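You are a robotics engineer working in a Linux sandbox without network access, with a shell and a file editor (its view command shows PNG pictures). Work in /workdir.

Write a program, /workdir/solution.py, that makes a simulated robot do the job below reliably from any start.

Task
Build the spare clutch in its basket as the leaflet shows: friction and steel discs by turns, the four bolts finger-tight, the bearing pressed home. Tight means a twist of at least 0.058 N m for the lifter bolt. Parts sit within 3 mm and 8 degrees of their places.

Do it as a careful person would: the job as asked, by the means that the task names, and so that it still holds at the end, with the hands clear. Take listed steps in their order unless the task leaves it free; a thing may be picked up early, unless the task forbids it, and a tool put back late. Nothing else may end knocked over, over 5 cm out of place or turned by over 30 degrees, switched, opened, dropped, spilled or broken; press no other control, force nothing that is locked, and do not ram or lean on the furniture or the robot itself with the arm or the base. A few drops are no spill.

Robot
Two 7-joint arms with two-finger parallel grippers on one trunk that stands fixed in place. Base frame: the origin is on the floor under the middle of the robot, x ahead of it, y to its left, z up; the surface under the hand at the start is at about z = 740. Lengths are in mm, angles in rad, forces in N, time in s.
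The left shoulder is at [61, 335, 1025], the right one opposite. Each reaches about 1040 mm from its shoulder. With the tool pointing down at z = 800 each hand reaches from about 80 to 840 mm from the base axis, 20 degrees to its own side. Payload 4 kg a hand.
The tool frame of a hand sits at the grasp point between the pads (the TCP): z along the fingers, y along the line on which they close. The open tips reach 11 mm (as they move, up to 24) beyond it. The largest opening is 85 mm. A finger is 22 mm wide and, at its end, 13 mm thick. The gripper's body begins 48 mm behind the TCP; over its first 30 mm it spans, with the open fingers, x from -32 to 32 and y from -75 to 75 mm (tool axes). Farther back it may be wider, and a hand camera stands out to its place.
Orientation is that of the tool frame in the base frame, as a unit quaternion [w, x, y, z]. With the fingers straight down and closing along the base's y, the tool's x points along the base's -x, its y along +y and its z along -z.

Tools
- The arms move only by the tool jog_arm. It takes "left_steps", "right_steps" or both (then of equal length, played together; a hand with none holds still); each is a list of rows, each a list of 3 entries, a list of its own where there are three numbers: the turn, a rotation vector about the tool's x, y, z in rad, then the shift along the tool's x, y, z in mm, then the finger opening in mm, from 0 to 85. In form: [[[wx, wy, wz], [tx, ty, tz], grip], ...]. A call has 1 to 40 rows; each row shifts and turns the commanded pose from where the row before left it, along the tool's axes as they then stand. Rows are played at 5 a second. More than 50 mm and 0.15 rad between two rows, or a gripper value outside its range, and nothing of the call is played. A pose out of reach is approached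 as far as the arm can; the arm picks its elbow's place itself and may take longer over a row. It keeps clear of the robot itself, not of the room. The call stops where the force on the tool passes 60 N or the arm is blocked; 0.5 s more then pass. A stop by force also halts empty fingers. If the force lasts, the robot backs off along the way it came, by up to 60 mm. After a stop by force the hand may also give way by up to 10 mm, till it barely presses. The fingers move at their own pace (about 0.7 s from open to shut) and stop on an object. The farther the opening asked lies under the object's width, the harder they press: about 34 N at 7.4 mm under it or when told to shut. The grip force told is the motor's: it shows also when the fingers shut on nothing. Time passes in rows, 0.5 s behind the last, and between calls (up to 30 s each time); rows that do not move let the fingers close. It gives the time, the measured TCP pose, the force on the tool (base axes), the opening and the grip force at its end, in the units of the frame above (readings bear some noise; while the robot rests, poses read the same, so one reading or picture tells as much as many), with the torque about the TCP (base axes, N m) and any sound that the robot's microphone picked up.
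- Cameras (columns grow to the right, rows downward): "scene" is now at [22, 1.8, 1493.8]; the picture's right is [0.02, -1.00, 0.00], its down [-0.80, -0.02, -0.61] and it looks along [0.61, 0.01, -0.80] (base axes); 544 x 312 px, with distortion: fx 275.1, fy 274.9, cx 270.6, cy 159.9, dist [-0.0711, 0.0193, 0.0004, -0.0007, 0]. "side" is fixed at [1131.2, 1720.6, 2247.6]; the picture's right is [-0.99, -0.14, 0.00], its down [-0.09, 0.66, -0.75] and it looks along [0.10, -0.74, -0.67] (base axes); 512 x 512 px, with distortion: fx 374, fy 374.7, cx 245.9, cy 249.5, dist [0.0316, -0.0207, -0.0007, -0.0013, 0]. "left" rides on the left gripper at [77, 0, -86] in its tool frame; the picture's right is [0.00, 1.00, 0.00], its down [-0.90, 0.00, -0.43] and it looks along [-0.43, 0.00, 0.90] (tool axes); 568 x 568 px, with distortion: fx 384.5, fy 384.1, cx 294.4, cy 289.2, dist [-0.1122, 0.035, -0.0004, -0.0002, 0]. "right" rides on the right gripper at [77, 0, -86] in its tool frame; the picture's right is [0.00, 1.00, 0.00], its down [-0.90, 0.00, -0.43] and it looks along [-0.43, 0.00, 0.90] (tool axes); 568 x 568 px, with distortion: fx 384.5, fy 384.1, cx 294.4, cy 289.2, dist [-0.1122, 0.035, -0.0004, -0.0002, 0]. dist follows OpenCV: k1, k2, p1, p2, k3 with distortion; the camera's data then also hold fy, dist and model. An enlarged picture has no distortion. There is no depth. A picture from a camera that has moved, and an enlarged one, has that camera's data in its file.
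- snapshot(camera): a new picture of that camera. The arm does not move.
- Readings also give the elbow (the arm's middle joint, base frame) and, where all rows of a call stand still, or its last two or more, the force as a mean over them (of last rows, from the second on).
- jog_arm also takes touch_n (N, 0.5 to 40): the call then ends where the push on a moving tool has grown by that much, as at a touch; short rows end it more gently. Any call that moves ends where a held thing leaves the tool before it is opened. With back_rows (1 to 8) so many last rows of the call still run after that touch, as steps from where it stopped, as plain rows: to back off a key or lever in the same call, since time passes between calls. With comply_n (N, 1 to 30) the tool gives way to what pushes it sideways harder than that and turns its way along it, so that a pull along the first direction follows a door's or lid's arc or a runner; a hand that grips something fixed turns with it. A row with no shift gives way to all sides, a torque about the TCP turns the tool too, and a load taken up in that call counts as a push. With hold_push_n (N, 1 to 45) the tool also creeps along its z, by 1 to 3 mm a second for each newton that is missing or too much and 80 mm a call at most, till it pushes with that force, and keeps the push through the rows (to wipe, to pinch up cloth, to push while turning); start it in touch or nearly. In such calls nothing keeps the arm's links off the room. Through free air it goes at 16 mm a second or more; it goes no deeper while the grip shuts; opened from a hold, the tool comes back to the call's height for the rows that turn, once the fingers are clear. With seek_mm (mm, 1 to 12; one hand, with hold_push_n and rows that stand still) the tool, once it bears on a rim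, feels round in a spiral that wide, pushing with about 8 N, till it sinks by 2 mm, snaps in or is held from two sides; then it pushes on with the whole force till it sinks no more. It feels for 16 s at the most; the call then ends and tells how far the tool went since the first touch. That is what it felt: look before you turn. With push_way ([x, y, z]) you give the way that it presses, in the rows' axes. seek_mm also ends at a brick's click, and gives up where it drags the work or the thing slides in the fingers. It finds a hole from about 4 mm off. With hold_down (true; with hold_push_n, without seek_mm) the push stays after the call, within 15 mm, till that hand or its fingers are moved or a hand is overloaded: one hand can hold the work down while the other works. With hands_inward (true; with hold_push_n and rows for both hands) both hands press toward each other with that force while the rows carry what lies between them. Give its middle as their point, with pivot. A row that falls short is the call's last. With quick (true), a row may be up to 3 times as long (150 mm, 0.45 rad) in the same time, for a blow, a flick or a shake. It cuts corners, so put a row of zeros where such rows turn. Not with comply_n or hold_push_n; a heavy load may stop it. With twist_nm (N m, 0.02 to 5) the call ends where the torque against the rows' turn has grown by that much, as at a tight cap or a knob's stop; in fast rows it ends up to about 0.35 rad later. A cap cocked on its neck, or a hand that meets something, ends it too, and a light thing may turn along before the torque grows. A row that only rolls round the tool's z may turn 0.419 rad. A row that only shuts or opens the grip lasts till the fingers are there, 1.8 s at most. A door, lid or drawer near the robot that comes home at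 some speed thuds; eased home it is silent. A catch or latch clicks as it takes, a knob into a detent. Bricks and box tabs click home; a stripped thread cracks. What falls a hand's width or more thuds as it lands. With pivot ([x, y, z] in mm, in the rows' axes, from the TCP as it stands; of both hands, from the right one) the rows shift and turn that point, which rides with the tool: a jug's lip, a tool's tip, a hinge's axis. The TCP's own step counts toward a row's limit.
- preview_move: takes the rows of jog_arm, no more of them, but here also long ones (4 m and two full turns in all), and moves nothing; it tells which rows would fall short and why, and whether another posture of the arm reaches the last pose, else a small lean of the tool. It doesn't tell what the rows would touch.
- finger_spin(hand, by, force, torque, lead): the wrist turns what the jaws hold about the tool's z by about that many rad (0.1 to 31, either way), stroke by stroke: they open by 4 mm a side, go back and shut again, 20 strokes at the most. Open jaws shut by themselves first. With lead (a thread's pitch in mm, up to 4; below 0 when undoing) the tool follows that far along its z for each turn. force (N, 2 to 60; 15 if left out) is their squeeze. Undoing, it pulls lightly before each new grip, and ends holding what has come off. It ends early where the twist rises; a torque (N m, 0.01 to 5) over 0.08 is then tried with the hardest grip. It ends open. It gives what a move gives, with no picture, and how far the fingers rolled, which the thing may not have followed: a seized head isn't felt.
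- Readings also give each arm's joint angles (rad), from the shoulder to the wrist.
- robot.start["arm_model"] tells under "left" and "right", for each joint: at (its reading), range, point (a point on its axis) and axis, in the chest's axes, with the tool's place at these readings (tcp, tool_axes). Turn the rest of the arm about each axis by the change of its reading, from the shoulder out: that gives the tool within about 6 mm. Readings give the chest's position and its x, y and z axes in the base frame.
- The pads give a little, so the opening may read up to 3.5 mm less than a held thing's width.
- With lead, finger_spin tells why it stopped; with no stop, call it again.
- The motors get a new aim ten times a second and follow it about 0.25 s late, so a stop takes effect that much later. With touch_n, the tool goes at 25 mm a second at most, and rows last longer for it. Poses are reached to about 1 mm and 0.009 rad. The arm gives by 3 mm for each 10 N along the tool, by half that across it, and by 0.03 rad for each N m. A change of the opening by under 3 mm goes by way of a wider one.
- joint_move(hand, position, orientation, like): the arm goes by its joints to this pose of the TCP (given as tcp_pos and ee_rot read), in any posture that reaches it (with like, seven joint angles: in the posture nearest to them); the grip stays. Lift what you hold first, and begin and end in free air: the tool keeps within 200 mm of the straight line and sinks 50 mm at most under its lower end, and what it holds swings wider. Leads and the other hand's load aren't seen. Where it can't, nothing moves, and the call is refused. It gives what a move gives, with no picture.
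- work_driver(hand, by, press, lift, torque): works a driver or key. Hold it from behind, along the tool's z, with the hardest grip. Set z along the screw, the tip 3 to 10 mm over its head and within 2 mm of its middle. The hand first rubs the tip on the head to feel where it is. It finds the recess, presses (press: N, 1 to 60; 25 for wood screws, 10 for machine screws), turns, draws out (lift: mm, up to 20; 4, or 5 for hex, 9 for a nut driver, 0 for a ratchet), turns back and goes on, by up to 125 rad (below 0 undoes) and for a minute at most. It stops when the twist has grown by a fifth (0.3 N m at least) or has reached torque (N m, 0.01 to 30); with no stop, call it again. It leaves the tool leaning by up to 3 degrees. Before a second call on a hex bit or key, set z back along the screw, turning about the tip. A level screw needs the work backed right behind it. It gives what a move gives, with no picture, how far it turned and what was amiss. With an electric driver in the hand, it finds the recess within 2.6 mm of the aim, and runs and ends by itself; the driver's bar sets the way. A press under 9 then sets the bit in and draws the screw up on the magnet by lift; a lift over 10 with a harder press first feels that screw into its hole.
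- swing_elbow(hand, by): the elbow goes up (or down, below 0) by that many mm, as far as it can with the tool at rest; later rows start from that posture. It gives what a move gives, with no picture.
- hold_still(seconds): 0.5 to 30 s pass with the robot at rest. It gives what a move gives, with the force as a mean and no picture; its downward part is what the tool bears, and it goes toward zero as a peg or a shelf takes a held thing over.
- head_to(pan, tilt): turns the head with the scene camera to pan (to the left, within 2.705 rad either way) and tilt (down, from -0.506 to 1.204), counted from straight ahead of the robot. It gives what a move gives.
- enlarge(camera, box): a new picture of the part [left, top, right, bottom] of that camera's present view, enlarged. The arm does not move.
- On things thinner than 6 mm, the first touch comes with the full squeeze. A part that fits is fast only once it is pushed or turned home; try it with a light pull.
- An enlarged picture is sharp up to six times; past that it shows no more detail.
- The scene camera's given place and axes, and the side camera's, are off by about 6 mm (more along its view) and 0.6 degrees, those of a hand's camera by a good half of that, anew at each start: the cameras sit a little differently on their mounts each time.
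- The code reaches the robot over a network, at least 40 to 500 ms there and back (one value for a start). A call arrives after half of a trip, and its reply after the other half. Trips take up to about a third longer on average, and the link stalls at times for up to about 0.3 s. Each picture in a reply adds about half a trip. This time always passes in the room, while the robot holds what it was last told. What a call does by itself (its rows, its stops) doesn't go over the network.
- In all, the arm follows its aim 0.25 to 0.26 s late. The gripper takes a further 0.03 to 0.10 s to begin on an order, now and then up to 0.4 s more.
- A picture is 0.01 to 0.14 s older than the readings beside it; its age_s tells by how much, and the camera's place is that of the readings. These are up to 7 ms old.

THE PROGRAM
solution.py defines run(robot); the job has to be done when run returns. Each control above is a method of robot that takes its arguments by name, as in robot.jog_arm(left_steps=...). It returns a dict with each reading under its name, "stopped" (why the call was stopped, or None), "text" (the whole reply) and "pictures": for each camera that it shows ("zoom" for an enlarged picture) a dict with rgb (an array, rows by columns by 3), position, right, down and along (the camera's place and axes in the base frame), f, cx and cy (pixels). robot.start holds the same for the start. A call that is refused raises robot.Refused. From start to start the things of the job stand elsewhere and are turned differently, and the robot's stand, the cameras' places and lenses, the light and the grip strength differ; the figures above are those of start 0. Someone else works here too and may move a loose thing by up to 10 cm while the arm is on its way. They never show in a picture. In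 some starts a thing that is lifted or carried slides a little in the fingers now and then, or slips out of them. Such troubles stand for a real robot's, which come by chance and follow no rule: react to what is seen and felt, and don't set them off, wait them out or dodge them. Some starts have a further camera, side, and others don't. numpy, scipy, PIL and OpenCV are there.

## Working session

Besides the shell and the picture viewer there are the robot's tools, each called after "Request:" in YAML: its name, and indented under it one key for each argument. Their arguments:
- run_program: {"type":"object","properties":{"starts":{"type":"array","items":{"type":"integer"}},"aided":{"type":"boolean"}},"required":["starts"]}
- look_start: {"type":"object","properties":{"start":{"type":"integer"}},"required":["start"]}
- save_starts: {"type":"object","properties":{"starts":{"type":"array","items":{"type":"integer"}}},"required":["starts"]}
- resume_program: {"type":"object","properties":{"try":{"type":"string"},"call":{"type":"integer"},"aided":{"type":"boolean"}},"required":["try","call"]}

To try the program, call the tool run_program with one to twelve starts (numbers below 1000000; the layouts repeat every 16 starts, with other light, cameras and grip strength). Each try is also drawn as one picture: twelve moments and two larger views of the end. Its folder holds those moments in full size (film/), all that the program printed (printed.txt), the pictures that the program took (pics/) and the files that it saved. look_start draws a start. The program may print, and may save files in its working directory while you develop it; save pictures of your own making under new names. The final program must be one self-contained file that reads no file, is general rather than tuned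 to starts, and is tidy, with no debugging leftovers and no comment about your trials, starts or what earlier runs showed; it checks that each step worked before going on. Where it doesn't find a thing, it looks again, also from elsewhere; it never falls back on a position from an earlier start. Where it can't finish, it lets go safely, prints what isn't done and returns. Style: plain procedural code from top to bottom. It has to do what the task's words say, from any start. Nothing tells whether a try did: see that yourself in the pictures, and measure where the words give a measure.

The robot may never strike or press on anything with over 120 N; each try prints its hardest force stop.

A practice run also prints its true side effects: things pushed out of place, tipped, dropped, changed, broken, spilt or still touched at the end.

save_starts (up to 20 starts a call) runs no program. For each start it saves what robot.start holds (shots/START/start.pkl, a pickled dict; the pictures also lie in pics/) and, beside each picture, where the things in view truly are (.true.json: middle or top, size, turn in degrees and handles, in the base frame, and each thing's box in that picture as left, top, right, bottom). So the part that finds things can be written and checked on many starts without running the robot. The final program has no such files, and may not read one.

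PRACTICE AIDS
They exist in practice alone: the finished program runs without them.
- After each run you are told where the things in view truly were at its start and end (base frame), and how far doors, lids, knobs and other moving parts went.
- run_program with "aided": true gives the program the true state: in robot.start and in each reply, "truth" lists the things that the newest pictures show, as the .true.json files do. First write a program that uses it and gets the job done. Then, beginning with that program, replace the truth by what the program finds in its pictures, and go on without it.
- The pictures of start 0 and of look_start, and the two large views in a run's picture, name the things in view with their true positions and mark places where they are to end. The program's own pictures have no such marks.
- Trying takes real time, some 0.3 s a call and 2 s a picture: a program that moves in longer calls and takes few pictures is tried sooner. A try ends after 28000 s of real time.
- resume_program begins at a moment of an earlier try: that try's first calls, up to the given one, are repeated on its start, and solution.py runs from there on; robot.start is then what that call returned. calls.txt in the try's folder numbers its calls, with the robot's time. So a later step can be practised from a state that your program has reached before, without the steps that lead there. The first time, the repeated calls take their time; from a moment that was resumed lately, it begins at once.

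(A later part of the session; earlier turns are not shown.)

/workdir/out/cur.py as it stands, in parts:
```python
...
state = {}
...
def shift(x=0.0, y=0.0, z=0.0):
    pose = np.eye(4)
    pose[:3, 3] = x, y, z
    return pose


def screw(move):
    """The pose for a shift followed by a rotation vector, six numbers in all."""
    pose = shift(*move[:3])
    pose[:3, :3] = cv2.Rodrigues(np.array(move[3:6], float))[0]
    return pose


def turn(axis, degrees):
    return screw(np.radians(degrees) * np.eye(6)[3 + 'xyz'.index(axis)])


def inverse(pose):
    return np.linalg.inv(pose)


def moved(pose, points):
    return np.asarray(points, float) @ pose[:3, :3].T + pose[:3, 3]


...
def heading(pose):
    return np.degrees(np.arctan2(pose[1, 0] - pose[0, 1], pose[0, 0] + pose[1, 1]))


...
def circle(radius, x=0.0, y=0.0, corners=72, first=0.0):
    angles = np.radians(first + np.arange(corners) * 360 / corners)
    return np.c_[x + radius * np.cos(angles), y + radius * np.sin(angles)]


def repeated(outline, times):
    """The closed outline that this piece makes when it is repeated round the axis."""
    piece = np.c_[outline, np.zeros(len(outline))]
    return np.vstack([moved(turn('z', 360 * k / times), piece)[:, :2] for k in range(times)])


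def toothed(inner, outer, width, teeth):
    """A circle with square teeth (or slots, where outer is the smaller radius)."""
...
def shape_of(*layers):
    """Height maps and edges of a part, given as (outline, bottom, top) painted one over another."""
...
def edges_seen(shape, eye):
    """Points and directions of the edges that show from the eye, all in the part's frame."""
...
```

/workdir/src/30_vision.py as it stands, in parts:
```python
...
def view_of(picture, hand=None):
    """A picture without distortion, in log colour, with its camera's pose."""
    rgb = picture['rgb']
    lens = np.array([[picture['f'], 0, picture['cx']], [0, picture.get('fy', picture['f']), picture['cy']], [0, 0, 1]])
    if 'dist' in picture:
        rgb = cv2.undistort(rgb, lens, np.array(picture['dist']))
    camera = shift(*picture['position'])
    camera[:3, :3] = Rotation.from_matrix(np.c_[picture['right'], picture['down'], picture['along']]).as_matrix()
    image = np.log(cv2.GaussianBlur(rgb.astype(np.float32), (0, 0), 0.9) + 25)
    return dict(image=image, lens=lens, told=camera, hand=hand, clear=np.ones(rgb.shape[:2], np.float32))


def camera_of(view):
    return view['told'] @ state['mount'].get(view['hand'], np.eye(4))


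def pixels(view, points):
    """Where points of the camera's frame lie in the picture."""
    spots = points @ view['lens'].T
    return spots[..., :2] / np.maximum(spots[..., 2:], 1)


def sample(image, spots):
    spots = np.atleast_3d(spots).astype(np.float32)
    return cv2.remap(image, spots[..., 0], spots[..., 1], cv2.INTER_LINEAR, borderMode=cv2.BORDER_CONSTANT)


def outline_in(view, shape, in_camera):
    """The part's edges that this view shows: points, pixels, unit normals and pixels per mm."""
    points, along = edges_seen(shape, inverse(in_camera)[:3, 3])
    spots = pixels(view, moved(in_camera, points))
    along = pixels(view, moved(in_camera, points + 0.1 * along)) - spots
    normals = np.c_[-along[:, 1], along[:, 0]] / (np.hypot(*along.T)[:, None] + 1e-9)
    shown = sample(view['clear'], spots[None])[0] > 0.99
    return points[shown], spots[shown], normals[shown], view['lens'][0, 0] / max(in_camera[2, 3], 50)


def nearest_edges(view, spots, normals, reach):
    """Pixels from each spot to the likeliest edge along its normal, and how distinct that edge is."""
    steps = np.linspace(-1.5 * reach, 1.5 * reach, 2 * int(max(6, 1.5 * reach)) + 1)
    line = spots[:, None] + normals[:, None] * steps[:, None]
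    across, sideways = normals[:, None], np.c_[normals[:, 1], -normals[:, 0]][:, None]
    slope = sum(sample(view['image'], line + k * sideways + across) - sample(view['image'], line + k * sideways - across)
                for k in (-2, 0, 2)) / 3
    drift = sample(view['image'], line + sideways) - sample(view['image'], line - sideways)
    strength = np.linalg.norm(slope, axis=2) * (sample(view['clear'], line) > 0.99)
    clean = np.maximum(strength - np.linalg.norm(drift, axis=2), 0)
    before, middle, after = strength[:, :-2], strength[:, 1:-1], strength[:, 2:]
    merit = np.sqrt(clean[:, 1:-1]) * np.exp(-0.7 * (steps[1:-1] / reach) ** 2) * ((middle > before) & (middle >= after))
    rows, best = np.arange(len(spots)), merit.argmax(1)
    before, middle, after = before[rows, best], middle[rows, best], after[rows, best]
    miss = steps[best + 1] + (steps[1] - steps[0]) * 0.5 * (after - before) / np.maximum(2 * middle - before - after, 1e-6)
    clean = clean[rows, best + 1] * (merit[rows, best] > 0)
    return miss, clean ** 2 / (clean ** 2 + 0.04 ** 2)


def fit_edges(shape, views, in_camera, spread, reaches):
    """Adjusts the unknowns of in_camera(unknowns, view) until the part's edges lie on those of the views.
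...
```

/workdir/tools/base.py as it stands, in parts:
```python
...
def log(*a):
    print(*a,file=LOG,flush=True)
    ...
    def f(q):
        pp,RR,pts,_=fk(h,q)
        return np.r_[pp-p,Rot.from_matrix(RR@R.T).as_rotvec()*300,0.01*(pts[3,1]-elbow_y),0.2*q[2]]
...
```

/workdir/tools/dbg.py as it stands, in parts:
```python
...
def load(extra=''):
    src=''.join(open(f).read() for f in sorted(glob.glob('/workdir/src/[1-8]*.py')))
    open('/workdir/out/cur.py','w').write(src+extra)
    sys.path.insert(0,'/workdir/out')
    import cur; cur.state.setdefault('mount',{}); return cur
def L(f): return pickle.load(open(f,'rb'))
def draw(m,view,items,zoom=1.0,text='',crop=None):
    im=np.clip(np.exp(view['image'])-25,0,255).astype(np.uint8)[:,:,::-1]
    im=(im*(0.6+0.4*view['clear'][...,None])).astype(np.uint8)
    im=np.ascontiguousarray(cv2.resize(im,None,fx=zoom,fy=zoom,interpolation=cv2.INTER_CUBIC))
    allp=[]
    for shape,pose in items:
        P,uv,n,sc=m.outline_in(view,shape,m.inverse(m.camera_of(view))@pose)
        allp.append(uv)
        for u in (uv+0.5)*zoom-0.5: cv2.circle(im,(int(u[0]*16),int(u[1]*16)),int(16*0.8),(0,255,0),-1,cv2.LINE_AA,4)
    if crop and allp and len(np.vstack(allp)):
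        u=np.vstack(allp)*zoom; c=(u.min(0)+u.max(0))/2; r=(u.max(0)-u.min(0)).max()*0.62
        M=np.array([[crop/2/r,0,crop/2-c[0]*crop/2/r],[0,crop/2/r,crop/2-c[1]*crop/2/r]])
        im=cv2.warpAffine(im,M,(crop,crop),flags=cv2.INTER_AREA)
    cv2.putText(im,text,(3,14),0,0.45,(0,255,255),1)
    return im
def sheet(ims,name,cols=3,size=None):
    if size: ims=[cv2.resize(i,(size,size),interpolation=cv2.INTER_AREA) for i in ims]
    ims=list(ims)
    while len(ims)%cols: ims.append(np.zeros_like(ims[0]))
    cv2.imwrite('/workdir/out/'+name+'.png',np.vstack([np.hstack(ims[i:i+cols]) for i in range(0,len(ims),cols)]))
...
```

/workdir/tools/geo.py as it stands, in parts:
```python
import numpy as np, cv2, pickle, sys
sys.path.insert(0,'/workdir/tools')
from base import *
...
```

View /workdir/out/a.png

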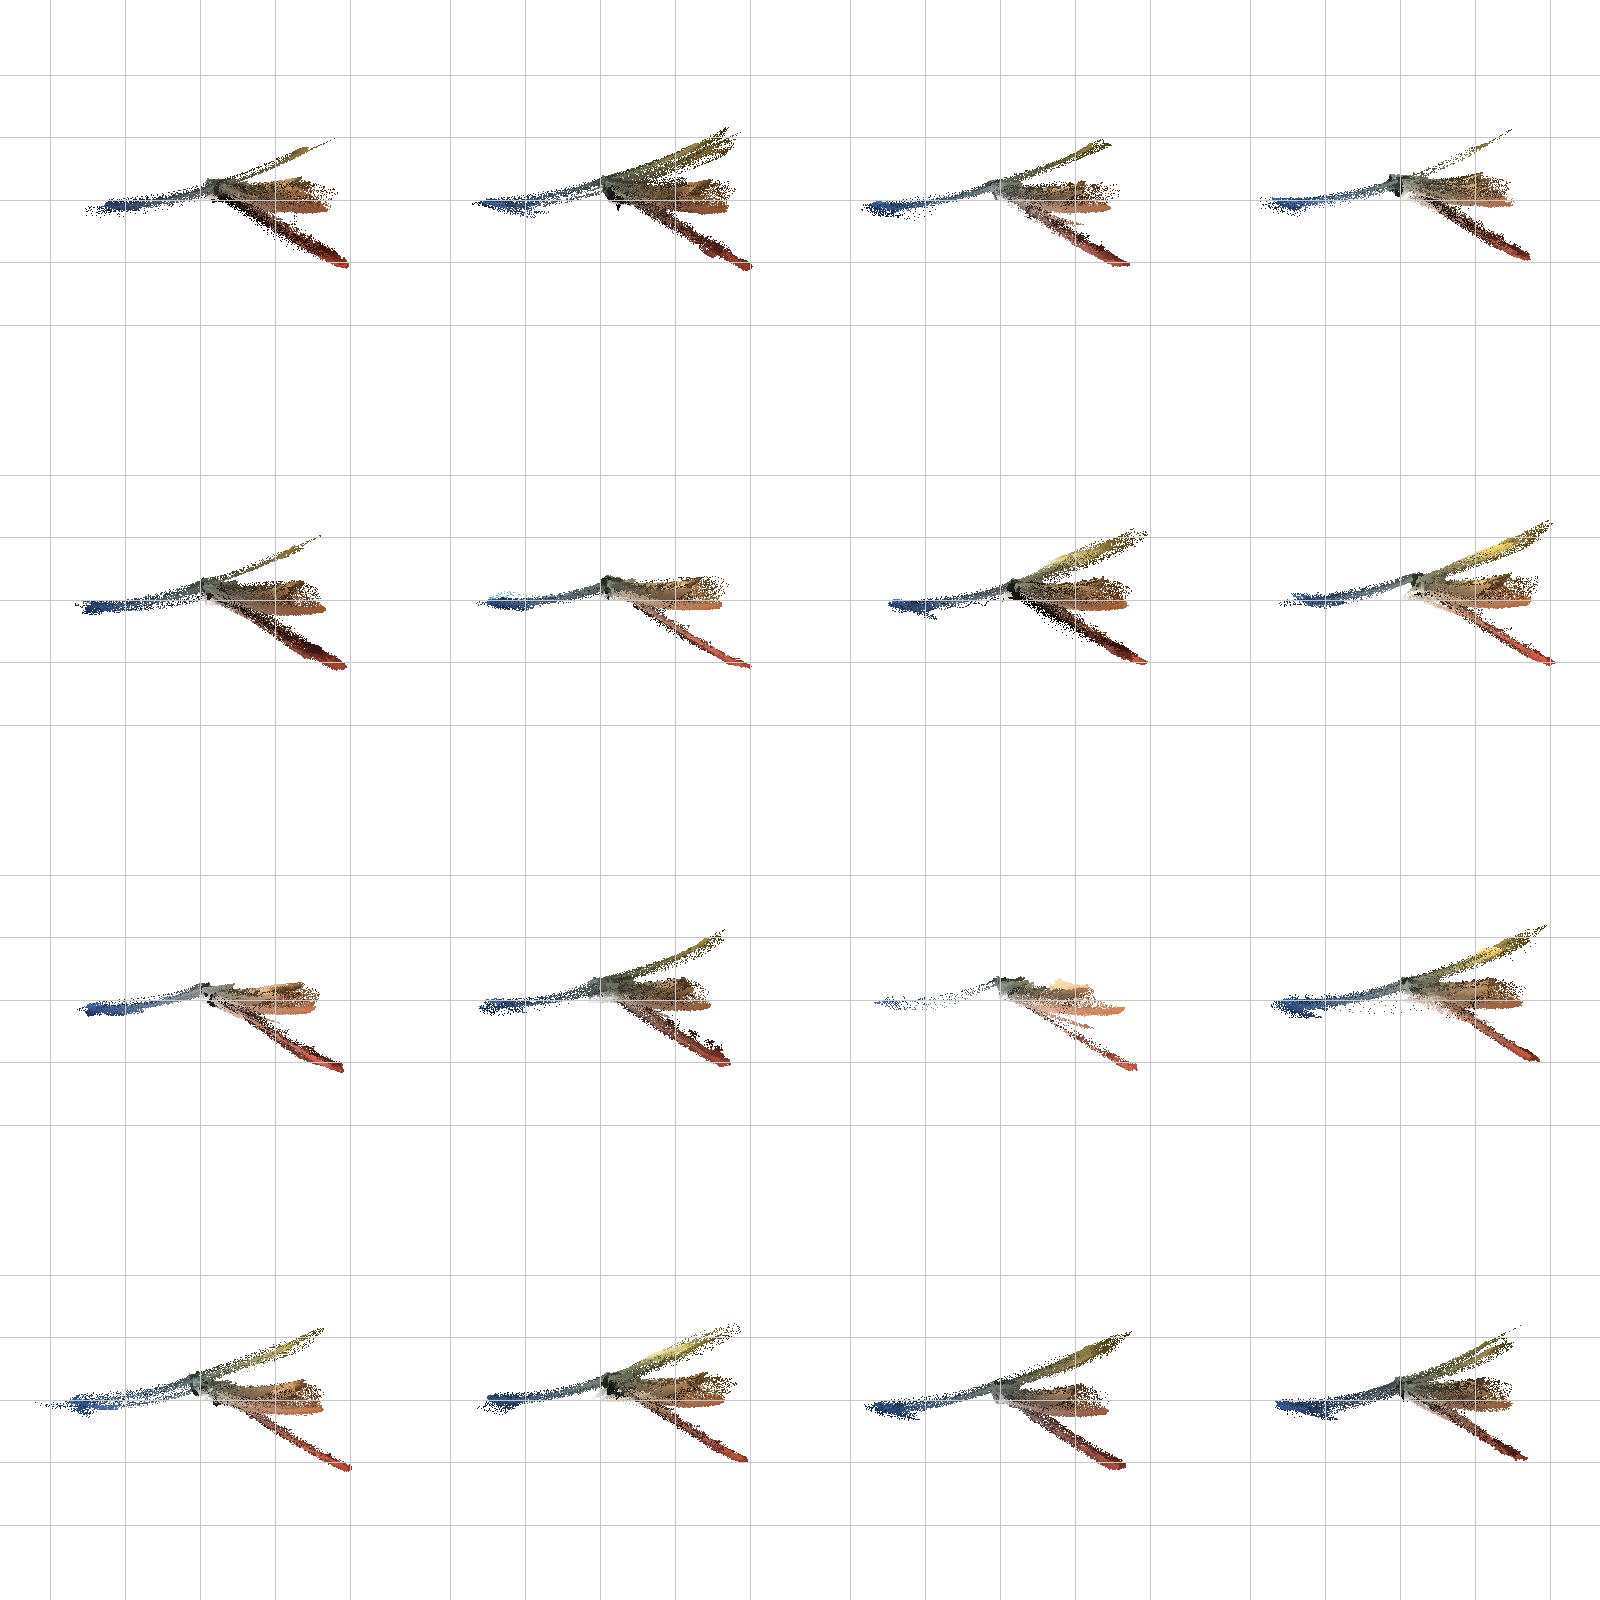

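```bash
cd /workdir && python - <<'E'
s=open('src/30_vision.py').read()
s=s.replace('''    shown = sample(view['clear'], spots[None])[0] > 0.99
    return points[shown], spots[shown], normals[shown], view['lens'][0, 0] / max(in_camera[2, 3], 50)
''','''    shown = sample(view['clear'], spots[None])[0] > 0.99
    return points[shown], spots[shown], normals[shown], view['lens'][0, 0] / max(in_camera[2, 3], 50)
''')
s+='''
def tinted(image, tint):
    """How much each pixel looks like the tint: a hue, given as (warm or cold, greenness), or 'dark'."""
    if tint == 'dark':
        light = image.mean(2)
        return np.clip((np.median(light[light > 0]) - light - 0.1) / 0.35, 0, 1) if light.any() else light
    warmth = tint[0] * (image[..., 0] - image[..., 2])
    greenness = image[..., 1] - (image[..., 0] + image[..., 2]) / 2
    return np.clip((warmth - 0.2) / 0.2, 0, 1) * np.exp(-((greenness - tint[1] * warmth) / 0.09) ** 2)


def plan_of(view, corner, size, pitch, tint):
    """The view laid on a level square from this corner: edge directions, tint and where it shows anything."""
    to_camera = inverse(camera_of(view))
    lay = view['lens'] @ np.c_[to_camera[:3, :2] * pitch, moved(to_camera, corner)]
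    shrink = pitch * view['lens'][0, 0] / max((lay @ [size / 2, size / 2, 1])[2], 50)
    image = cv2.GaussianBlur(view['image'], (0, 0), 0.45 * shrink) if shrink > 1.5 else view['image']
    image, clear = (cv2.warpPerspective(layer, lay, (size, size), flags=cv2.INTER_LINEAR | cv2.WARP_INVERSE_MAP)
                    for layer in (image, view['clear']))
    clear = (cv2.erode(clear, np.ones((3, 3))) > 0.99).astype(np.float32)
    gx, gy = cv2.Scharr(image, -1, 1, 0) / 16, cv2.Scharr(image, -1, 0, 1) / 16
    energy = (gx * gx + gy * gy).sum(2) + 0.15 ** 2
    colour = tinted(image * clear[..., None], tint) if tint else 0 * clear
    layers = np.dstack([(gx * gx - gy * gy).sum(2) / energy, 2 * (gx * gy).sum(2) / energy, colour])
    return cv2.GaussianBlur(layers * clear[..., None], (0, 0), 0.7), clear


def sweep(part, views, poses, reach, pitch):
    """Slides the part level from each of the poses, by up to reach, over the views.

    Returns a square of the best scores and a function that gives the pose behind a row and column of it.
    """
    shape = part['shape']
    centre = np.mean([moved(pose, [0, 0, 0.6 * shape['height']]) for pose in poses], 0)
    steps, margin = int(reach / pitch), int((shape['radius'] + 0.8 * shape['height'] + 6) / pitch)
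    scores = np.zeros((len(poses), 2 * steps + 1, 2 * steps + 1), np.float32)
    for view in views:
        eye = camera_of(view)[:3, 3]
        plan, _ = plan_of(view, centre - pitch * (steps + margin) * np.array([1, 1, 0]), 2 * (steps + margin) + 1,
                          pitch, part['tint'])

        def laid(points):
            on_plane = eye + (points - eye) * (centre[2] - eye[2]) / (points[:, 2:] - eye[2])
            return (on_plane - centre)[:, :2] / pitch + margin

        for score, pose in zip(scores, poses):
            points, along = edges_seen(shape, moved(inverse(pose), eye))
            spots = laid(moved(pose, points))
            way = 2 * np.arctan2(*(laid(moved(pose, points + 0.1 * along)) - spots).T[::-1])
            marks = [(spots, -np.cos(way)), (spots, -np.sin(way)), (laid(moved(pose, part['paint'])), 0.5)]
            stencil = np.zeros((2 * margin + 1, 2 * margin + 1, 3), np.float32)
            for layer, (spots, weight) in enumerate(marks):
                column, row = np.clip(np.rint(spots).astype(int), 0, 2 * margin).T
                np.add.at(stencil, (row, column, layer), weight / len(spots))
            score += cv2.matchTemplate(plan, stencil, cv2.TM_CCORR) / len(views)
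    return scores, (np.arange(2 * steps + 1) - steps) * pitch


def best_matches(part, views, poses, reach, pitch):
    """Each of the poses slid to where it matches best, with its score, the best first."""
    scores, offsets = sweep(part, views, poses, reach, pitch)
    matches = []
    for score, pose in zip(scores, poses):
        row, column = np.unravel_index(score.argmax(), score.shape)
        matches.append((score.max(), shift(offsets[column], offsets[row]) @ pose))
    return sorted(matches, key=lambda match: -match[0])

'''
open('src/30_vision.py','w').write(s)
E
cat > /tmp/t1.py <<'E'
import sys; sys.path.insert(0,'/workdir/tools')
from dbg import *
m=load(); from cur import *
def basket(half=70,h=8,gear=66,gz=30,ro=58,ri=54,top=59,floor=38,slot=15,sr=8,st=59,hb=60,hr=5.5,hz=12):
    return shape_of((circle(half*2**.5,corners=4,first=45),0,h),
      *[(circle(hr,x*hb,y*hb),0,hz) for x in(-1,1) for y in (-1,1)],
      (circle(ro),0,floor),(toothed(ro,ri-3,slot,8),0,top),(circle(ri),0,floor),(circle(sr),0,st))
sh=basket()
paint=np.c_[repeated([[67,y] for y in range(-66,67,6)],4),np.full(92,8)]
part=dict(shape=sh,tint=(1,-.27),paint=paint)
V=[view_of(L(f'/workdir/runs/005_start0/calL{i}.pkl'),'left') for i in range(6)]
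B=shift(535,20,740)
import time; t=time.time()
PS=[best_matches(part,[v],[B@shift(z=z)@turn('z',a) for a in (-3,0,3) for z in (-8,0,8)],30,1.5)[0] for v in V]
for s,P in PS: print(s,P[:3,3],heading(P))
print(time.time()-t)
pts=sh['rims'][::20,:3]
def ic(x,v,x0=0): x=x+x0; return inverse(v['told']@screw(x[:6]))@B@screw([x[6],x[7],x[8],0,0,x[9]])
sp=np.array([5,5,5,.01,.01,.01,15,15,5,.05])
x0=sp*least_squares(lambda x:np.r_[x,np.ravel([(pixels(v,moved(ic(x*sp,v),pts))-pixels(v,moved(inverse(v['told'])@P,pts)))/10 for v,(s,P) in zip(V,PS)])],np.zeros(10)).x
print(x0)
x,s=fit_edges(sh,V,lambda x,v:ic(x,v,x0),sp,[3,2,1.5,1,1,.7,.5,.5]); x+=x0
print(x,np.degrees(x[3:6]),s,time.time()-t)
state['mount']['left']=screw(x[:6]); P=B@screw([x[6],x[7],x[8],0,0,x[9]])
sheet([draw(m,v,[(sh,P)],1.4) for v in V[1:5]],'a',2)
E
python /tmp/t1.py
```

```text
0.8019365 [536.5   8.  740. ] 0.0
0.78683656 [542.5  15.5 740. ] 0.0
0.7147447 [536.5  29.  740. ] 0.0
0.7396848 [526.  23. 740.] 0.0
0.7027247 [526.   21.5 740. ] 0.0
0.7618415 [536.5  29.  740. ] 0.0
1.4322779178619385
[ 8.5   2.93 -0.9  -0.    0.   -0.   -0.26 -0.86  2.18  0.  ]
[ 7.75 -3.06 -0.86 -0.02  0.01  0.   -0.25 -0.84 -2.04  0.01] [-1.07  0.35  0.02] [0.38 0.44 0.36 0.38 0.38 0.32] 2.835794687271118
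```

View /workdir/out/a.png

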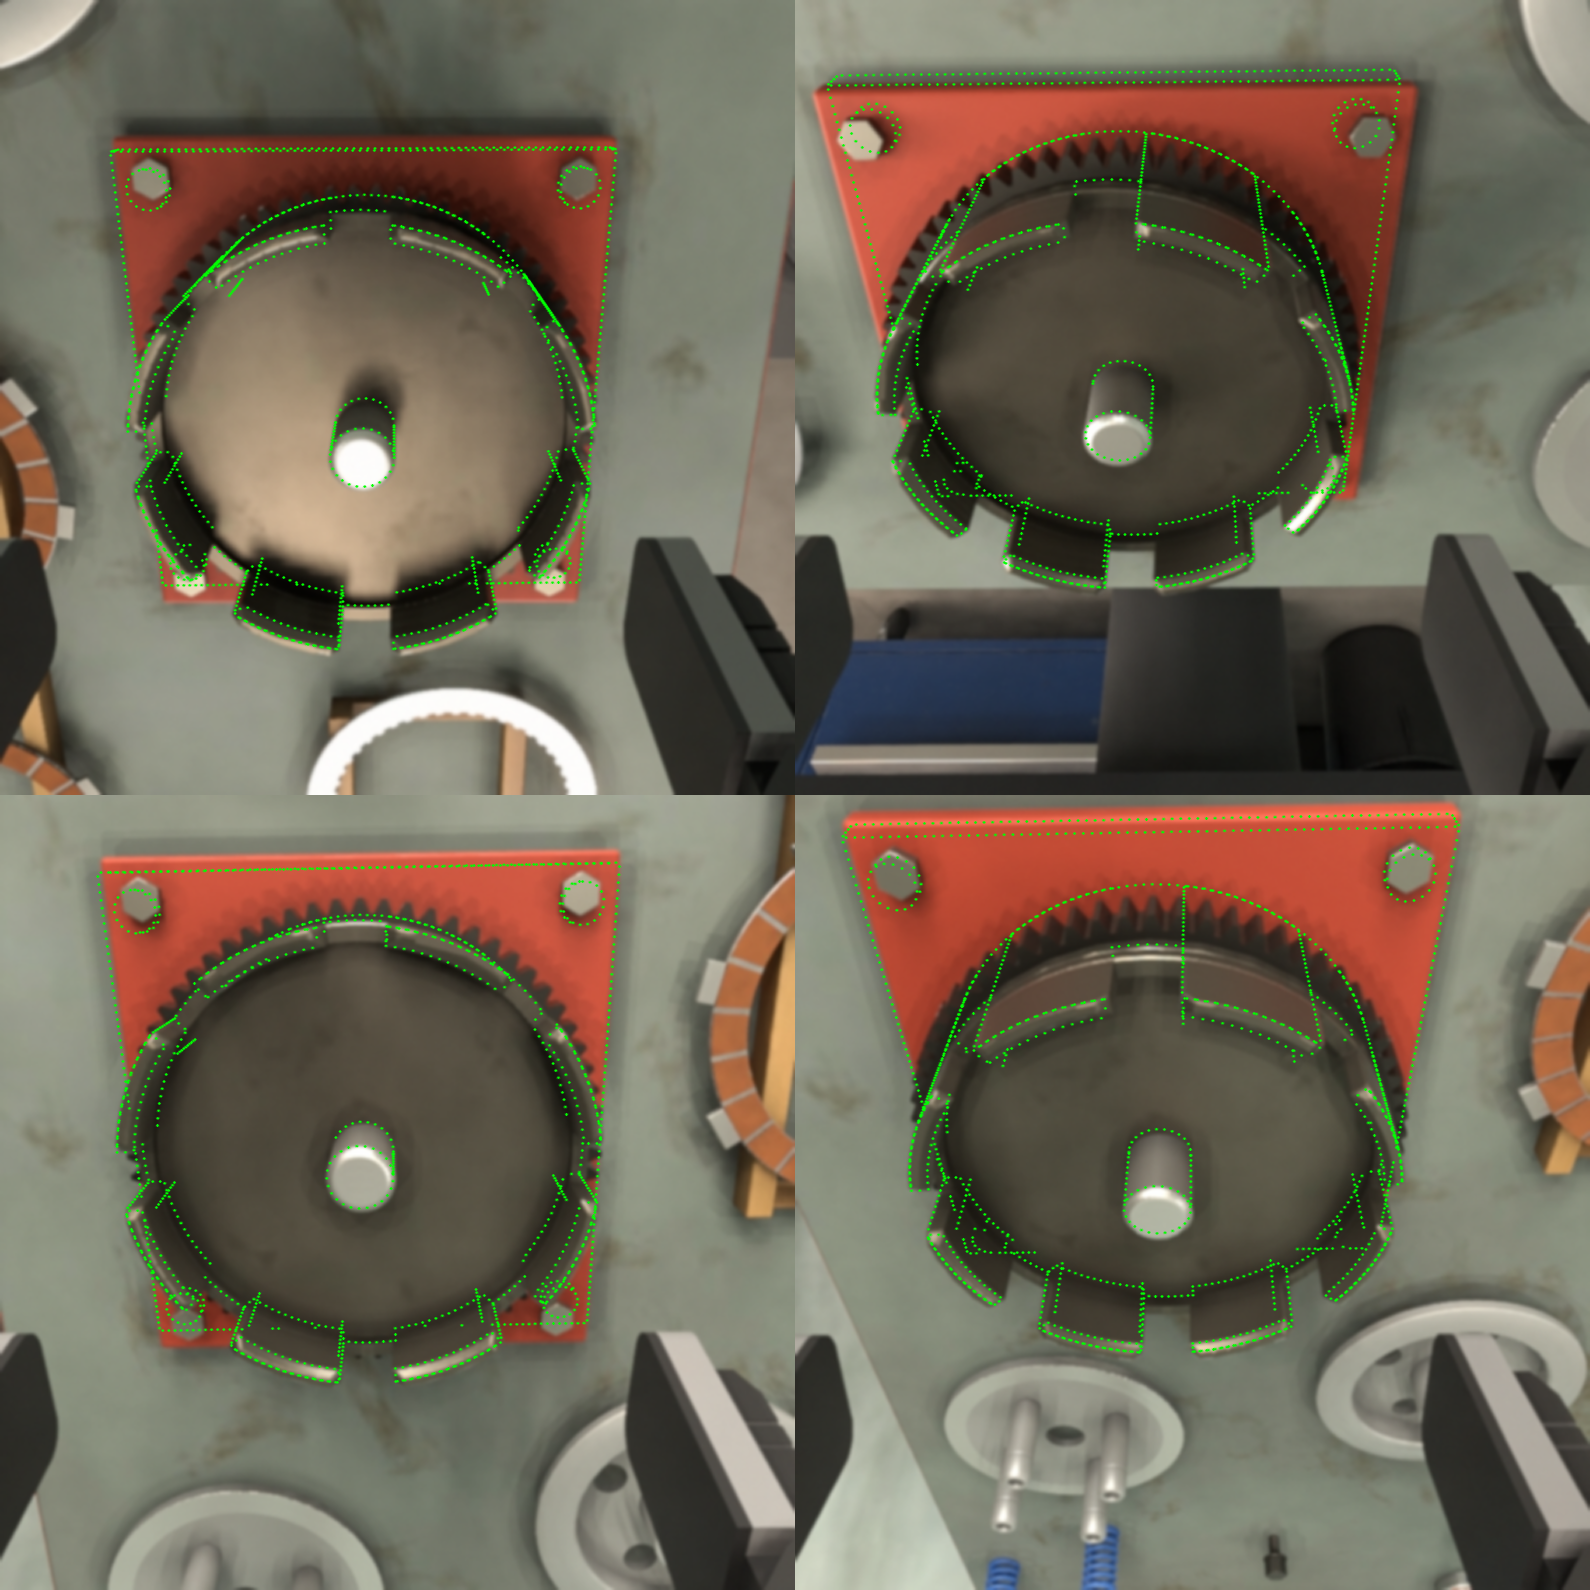

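```bash
cd /workdir && cat > /tmp/t3.py <<'E'
import sys; sys.path.insert(0,'/workdir/tools')
from dbg import *
m=load(); from cur import *
V=[view_of(L(f'/workdir/runs/005_start0/calL{i}.pkl'),'left') for i in range(6)]
# zoomed crops for a look at the details
ims=[]
for v,box in ((V[2],(0,40,120,160)),(V[3],(60,30,180,150)),(V[4],(20,0,140,120)),(V[2],(170,250,290,370)),(V[3],(200,210,320,330)),(V[4],(200,230,320,350)),(V[1],(150,380,270,500)),(V[3],(130,340,250,460)),(V[4],(170,60,290,180))):
    im=np.clip(np.exp(v['image'])-25,0,255).astype(np.uint8)[box[1]:box[3],box[0]:box[2],::-1]; ims.append(cv2.resize(im,(480,480),interpolation=cv2.INTER_CUBIC))
sheet(ims,'a',3)
E
python /tmp/t3.py
```

```text
(no output)
```

View /workdir/out/a.png

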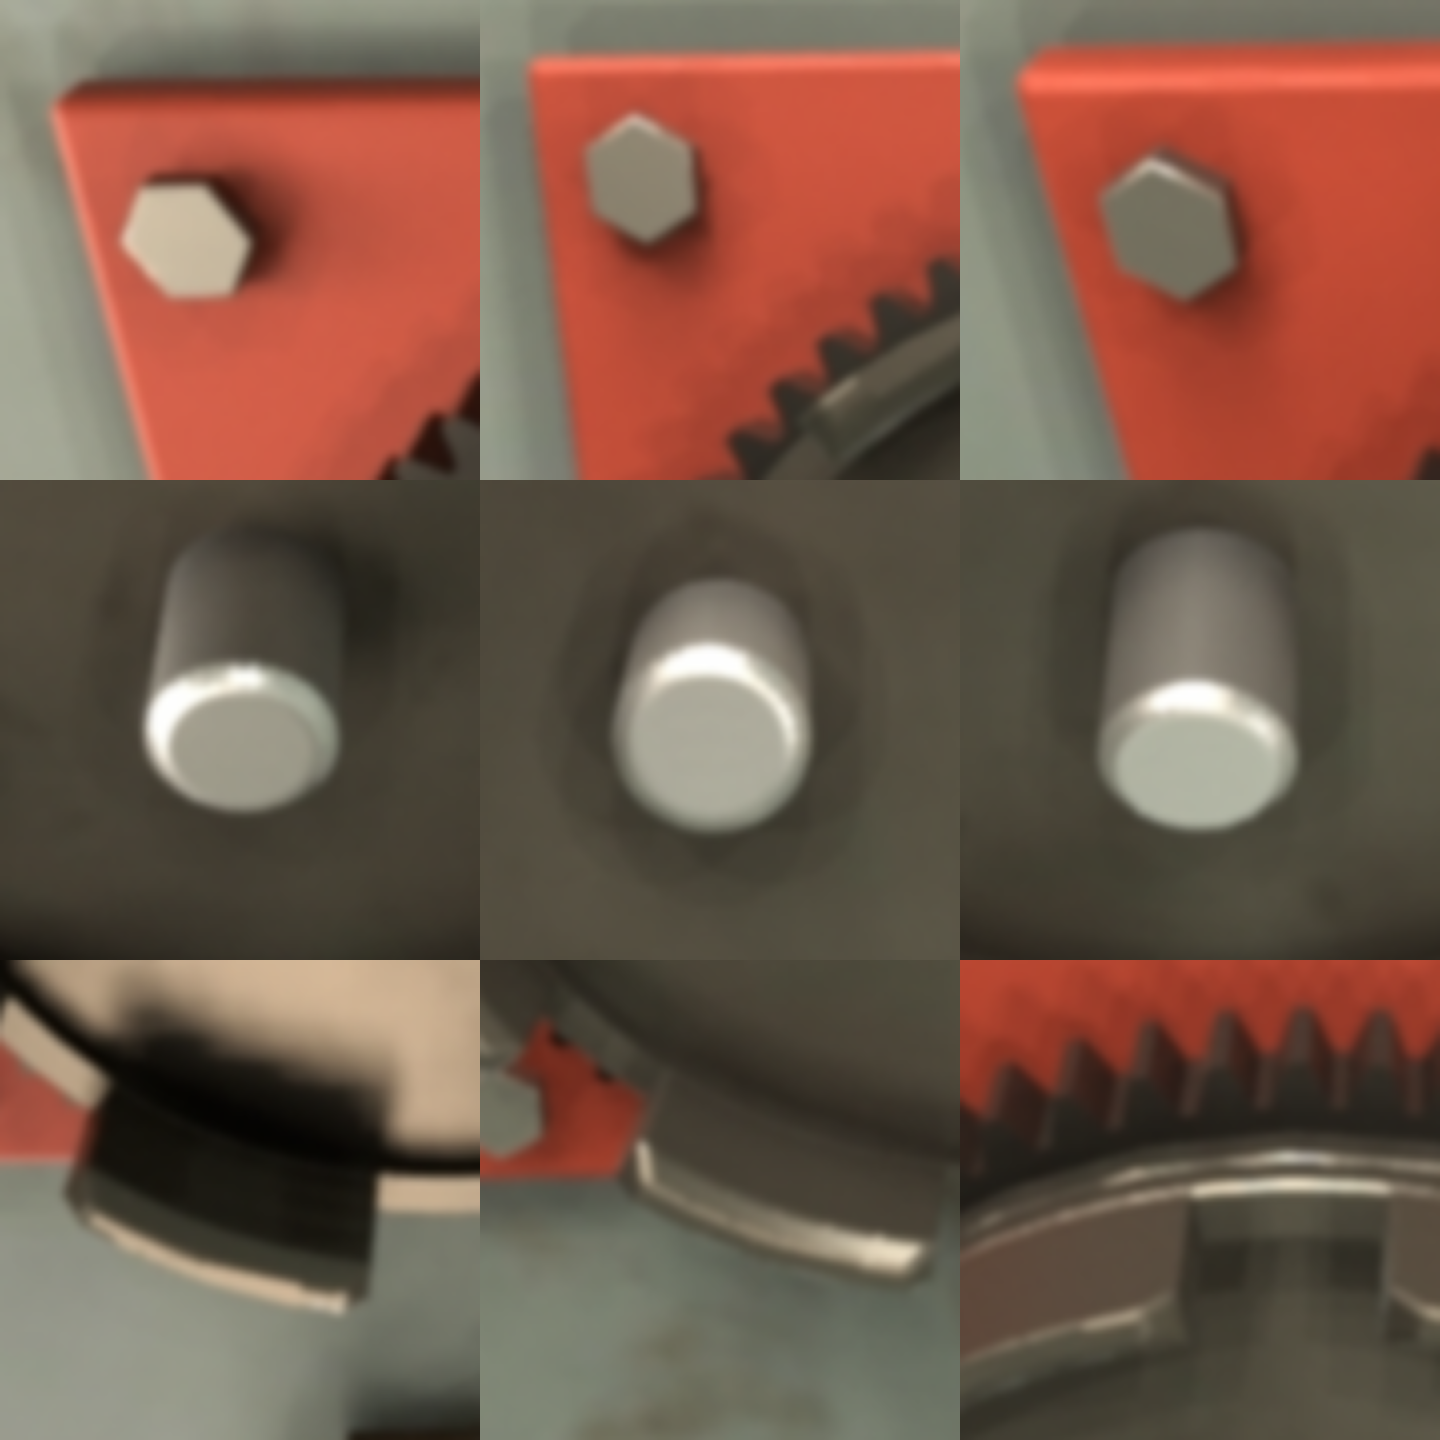

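```bash
cd /workdir && python - <<'E'
s=open('src/30_vision.py').read()
s=s.replace("image = np.log(cv2.GaussianBlur(rgb.astype(np.float32), (0, 0), 0.9) + 25)","image = cv2.GaussianBlur(rgb.astype(np.float32), (0, 0), 0.9) + 25")
s=s.replace("A picture without distortion, in log colour, with its camera's pose.","A picture without distortion, with its camera's pose as the robot tells it.")
s=s.replace('''    strength = np.linalg.norm(slope, axis=2) * (sample(view['clear'], line) > 0.99)
    clean = np.maximum(strength - np.linalg.norm(drift, axis=2), 0)
''','''    gain = (sample(view['clear'], line) > 0.99) / (sample(view['image'], line).mean((1, 2))[:, None] + 1)
    strength = gain * np.linalg.norm(slope, axis=2)
    clean = np.maximum(strength - gain * np.linalg.norm(drift, axis=2), 0)
''')
s=s.replace("for layer in (image, view['clear']))","for layer in (np.log(image), view['clear']))")
open('src/30_vision.py','w').write(s)
s=open('tools/dbg.py').read()
s=s.replace("np.exp(view['image'])-25","view['image']-25")
s+='''
def fit_dims(m,builder,dims,free,groups,reaches,shared=(),verbose=True):
    """groups: list of dict(views, place(x,view,shared)->in_camera, spread). dims dict; free names."""
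    from scipy.spatial import cKDTree
    dims=dict(dims); X=[np.zeros(len(g['spread'])) for g in groups]; ns=len(shared); xs=np.zeros(ns); nd=len(free)
    N=nd+ns+sum(len(x) for x in X); d0=np.array([dims[k] for k in free])
    for reach in reaches:
        sh=builder(**dims); alt=[builder(**{**dims,k:dims[k]+0.25}) for k in free]
        rows=[];off=nd+ns; sup=[]
        for g,x in zip(groups,X):
            for v in g['views']:
                T=g['place'](x,v,xs); P,uv,n,sc=m.outline_in(v,sh,T)
                if len(P)<12: continue
                miss,w=m.nearest_edges(v,uv,n,max(reach*sc,2.0)); J=np.zeros((len(P),N))
                for k,a in enumerate(alt):
                    P2,uv2,n2,_=m.outline_in(v,a,T); d,i=cKDTree(np.c_[P2,n2**2,n2[:,0]*n2[:,1]]).query(np.c_[P,n**2,n[:,0]*n[:,1]])
                    J[:,k]=np.where(d<1.6,((uv2[i]-uv)*n).sum(1)/0.25,0); J[np.abs(J[:,k])<0.15*sc,k]=0
                for k in range(ns):
                    e=np.eye(ns)[k]*shared[k]*1e-3; J[:,nd+k]=((m.pixels(v,m.moved(g['place'](x,v,xs+e),P))-uv)*n).sum(1)/e[k]
                for k in range(len(x)):
                    e=np.eye(len(x))[k]*g['spread'][k]*1e-3; J[:,off+k]=((m.pixels(v,m.moved(g['place'](x+e,v,xs),P))-uv)*n).sum(1)/e[k]
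                tol=max(reach/2.5,0.8/sc)
                rows.append(np.c_[J/sc,miss/sc,w,np.full(len(w),tol)]); sup.append(np.mean(w*np.exp(-.25*(miss/sc/tol)**2)))
            off+=len(x)
        A=np.vstack(rows); J=A[:,:N]; miss,w,tol=A[:,N:].T
        sp=np.r_[np.full(nd,2.),shared,np.concatenate([g['spread'] for g in groups])]
        cur=np.r_[np.array([dims[k] for k in free])-d0,xs,np.concatenate(X)]
        step=np.zeros(N)
        for wd in (2,1,1,1):
            t=w/(1+((miss-J@step)/(wd*tol))**2)**2/(8*tol**2)
            H=J.T*t@J+np.diag(1/sp**2); step=np.linalg.solve(H,J.T*t@miss-cur/sp**2)
        for k,name in enumerate(free): dims[name]+=step[k]
        xs=xs+step[nd:nd+ns]; off=nd+ns
        for i,x in enumerate(X): X[i]=x+step[off:off+len(x)]; off+=len(x)
    sd=np.sqrt(np.diag(np.linalg.inv(H)))
    if verbose: print(' '.join('%s=%.2f(%.2f)'%(k,dims[k],s) for k,s in zip(free,sd)),'support',np.round(np.percentile(sup,[0,50,100]),2))
    return dims,X,xs,sd
'''
open('tools/dbg.py','w').write(s)
E
cat > /tmp/t1.py <<'E'
import sys; sys.path.insert(0,'/workdir/tools')
from dbg import *
m=load(); from cur import *
def basket(hx,hy,h,bx,by,hr,hz,sr,st,s2,sz):
    sh=shape_of((np.array([[hx,-hy],[hx,hy],[-hx,hy],[-hx,-hy]]),0,h),
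      *[(circle(hr,x*bx,y*by,6,30),0,hz) for x in(-1,1) for y in (-1,1)],
      (circle(66),0,30),(circle(60),0,60),(circle(52),0,38),(circle(sr),0,st),(circle(s2),0,sz))
    r=np.hypot(*sh['rims'][:,:2].T); sh['rims']=sh['rims'][(r<20)|(r>67)]; sh['walls']=[w for w in sh['walls'] if np.abs(w[0]).max()<20]
    return sh
dims=dict(hx=70,hy=75,h=8,bx=60,by=65,hr=5.8,hz=12,sr=8,st=58,s2=6.5,sz=59.5)
V=[view_of(L(f'/workdir/runs/005_start0/calL{i}.pkl'),'left') for i in range(6)]
B=shift(535,20,740); x0=np.array([8,0,0,0,0,0,0,0,0,0.])
def ic(x,v,xs=None): x=x+x0; return inverse(v['told']@screw(x[:6]))@B@screw([x[6],x[7],x[8],0,0,x[9]])
sp=np.array([5,5,5,.01,.01,.01,15,15,5,.05])
x,s=fit_edges(basket(**dims),V,ic,sp,[4,4,3,2,1.5,1,1,.7,.5,.5]); x0+=x; print(x0,np.degrees(x0[3:6]),s)
dims,X,_,sd=fit_dims(m,basket,dims,['hx','hy','h','bx','by','hr','hz','sr','st','s2','sz'],[dict(views=V,place=ic,spread=sp)],[1.5,1,1,.7,.5,.5,.5])
x=x0+X[0]; print(x,np.degrees(x[3:6]),sd[-10:])
state['mount']['left']=screw(x[:6]); P=B@screw([x[6],x[7],x[8],0,0,x[9]])
sheet([draw(m,v,[(basket(**dims),P)],1.4) for v in V[1:5]],'a',2)
E
python /tmp/t1.py
```

```text
[ 8.99  0.8  -4.13 -0.    0.    0.   -0.06 -0.7   0.45 -0.  ] [-0.09  0.05  0.14] [0.66 0.71 0.68 0.71 0.59 0.61]
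hx=70.69(0.67) hy=75.94(0.72) h=6.00(0.28) bx=59.73(0.56) by=64.86(0.62) hr=5.73(0.09) hz=10.79(0.33) sr=8.37(0.10) st=57.94(0.59) s2=6.81(0.16) sz=60.06(0.61) support [0.74 0.85 0.87]
[ 8.57  0.2  -5.1  -0.    0.    0.   -0.07 -0.61  0.45 -0.  ] [-0.11  0.15  0.29] [0.43 0.48 2.09 0.   0.   0.   0.06 0.1  0.44 0.  ]
```

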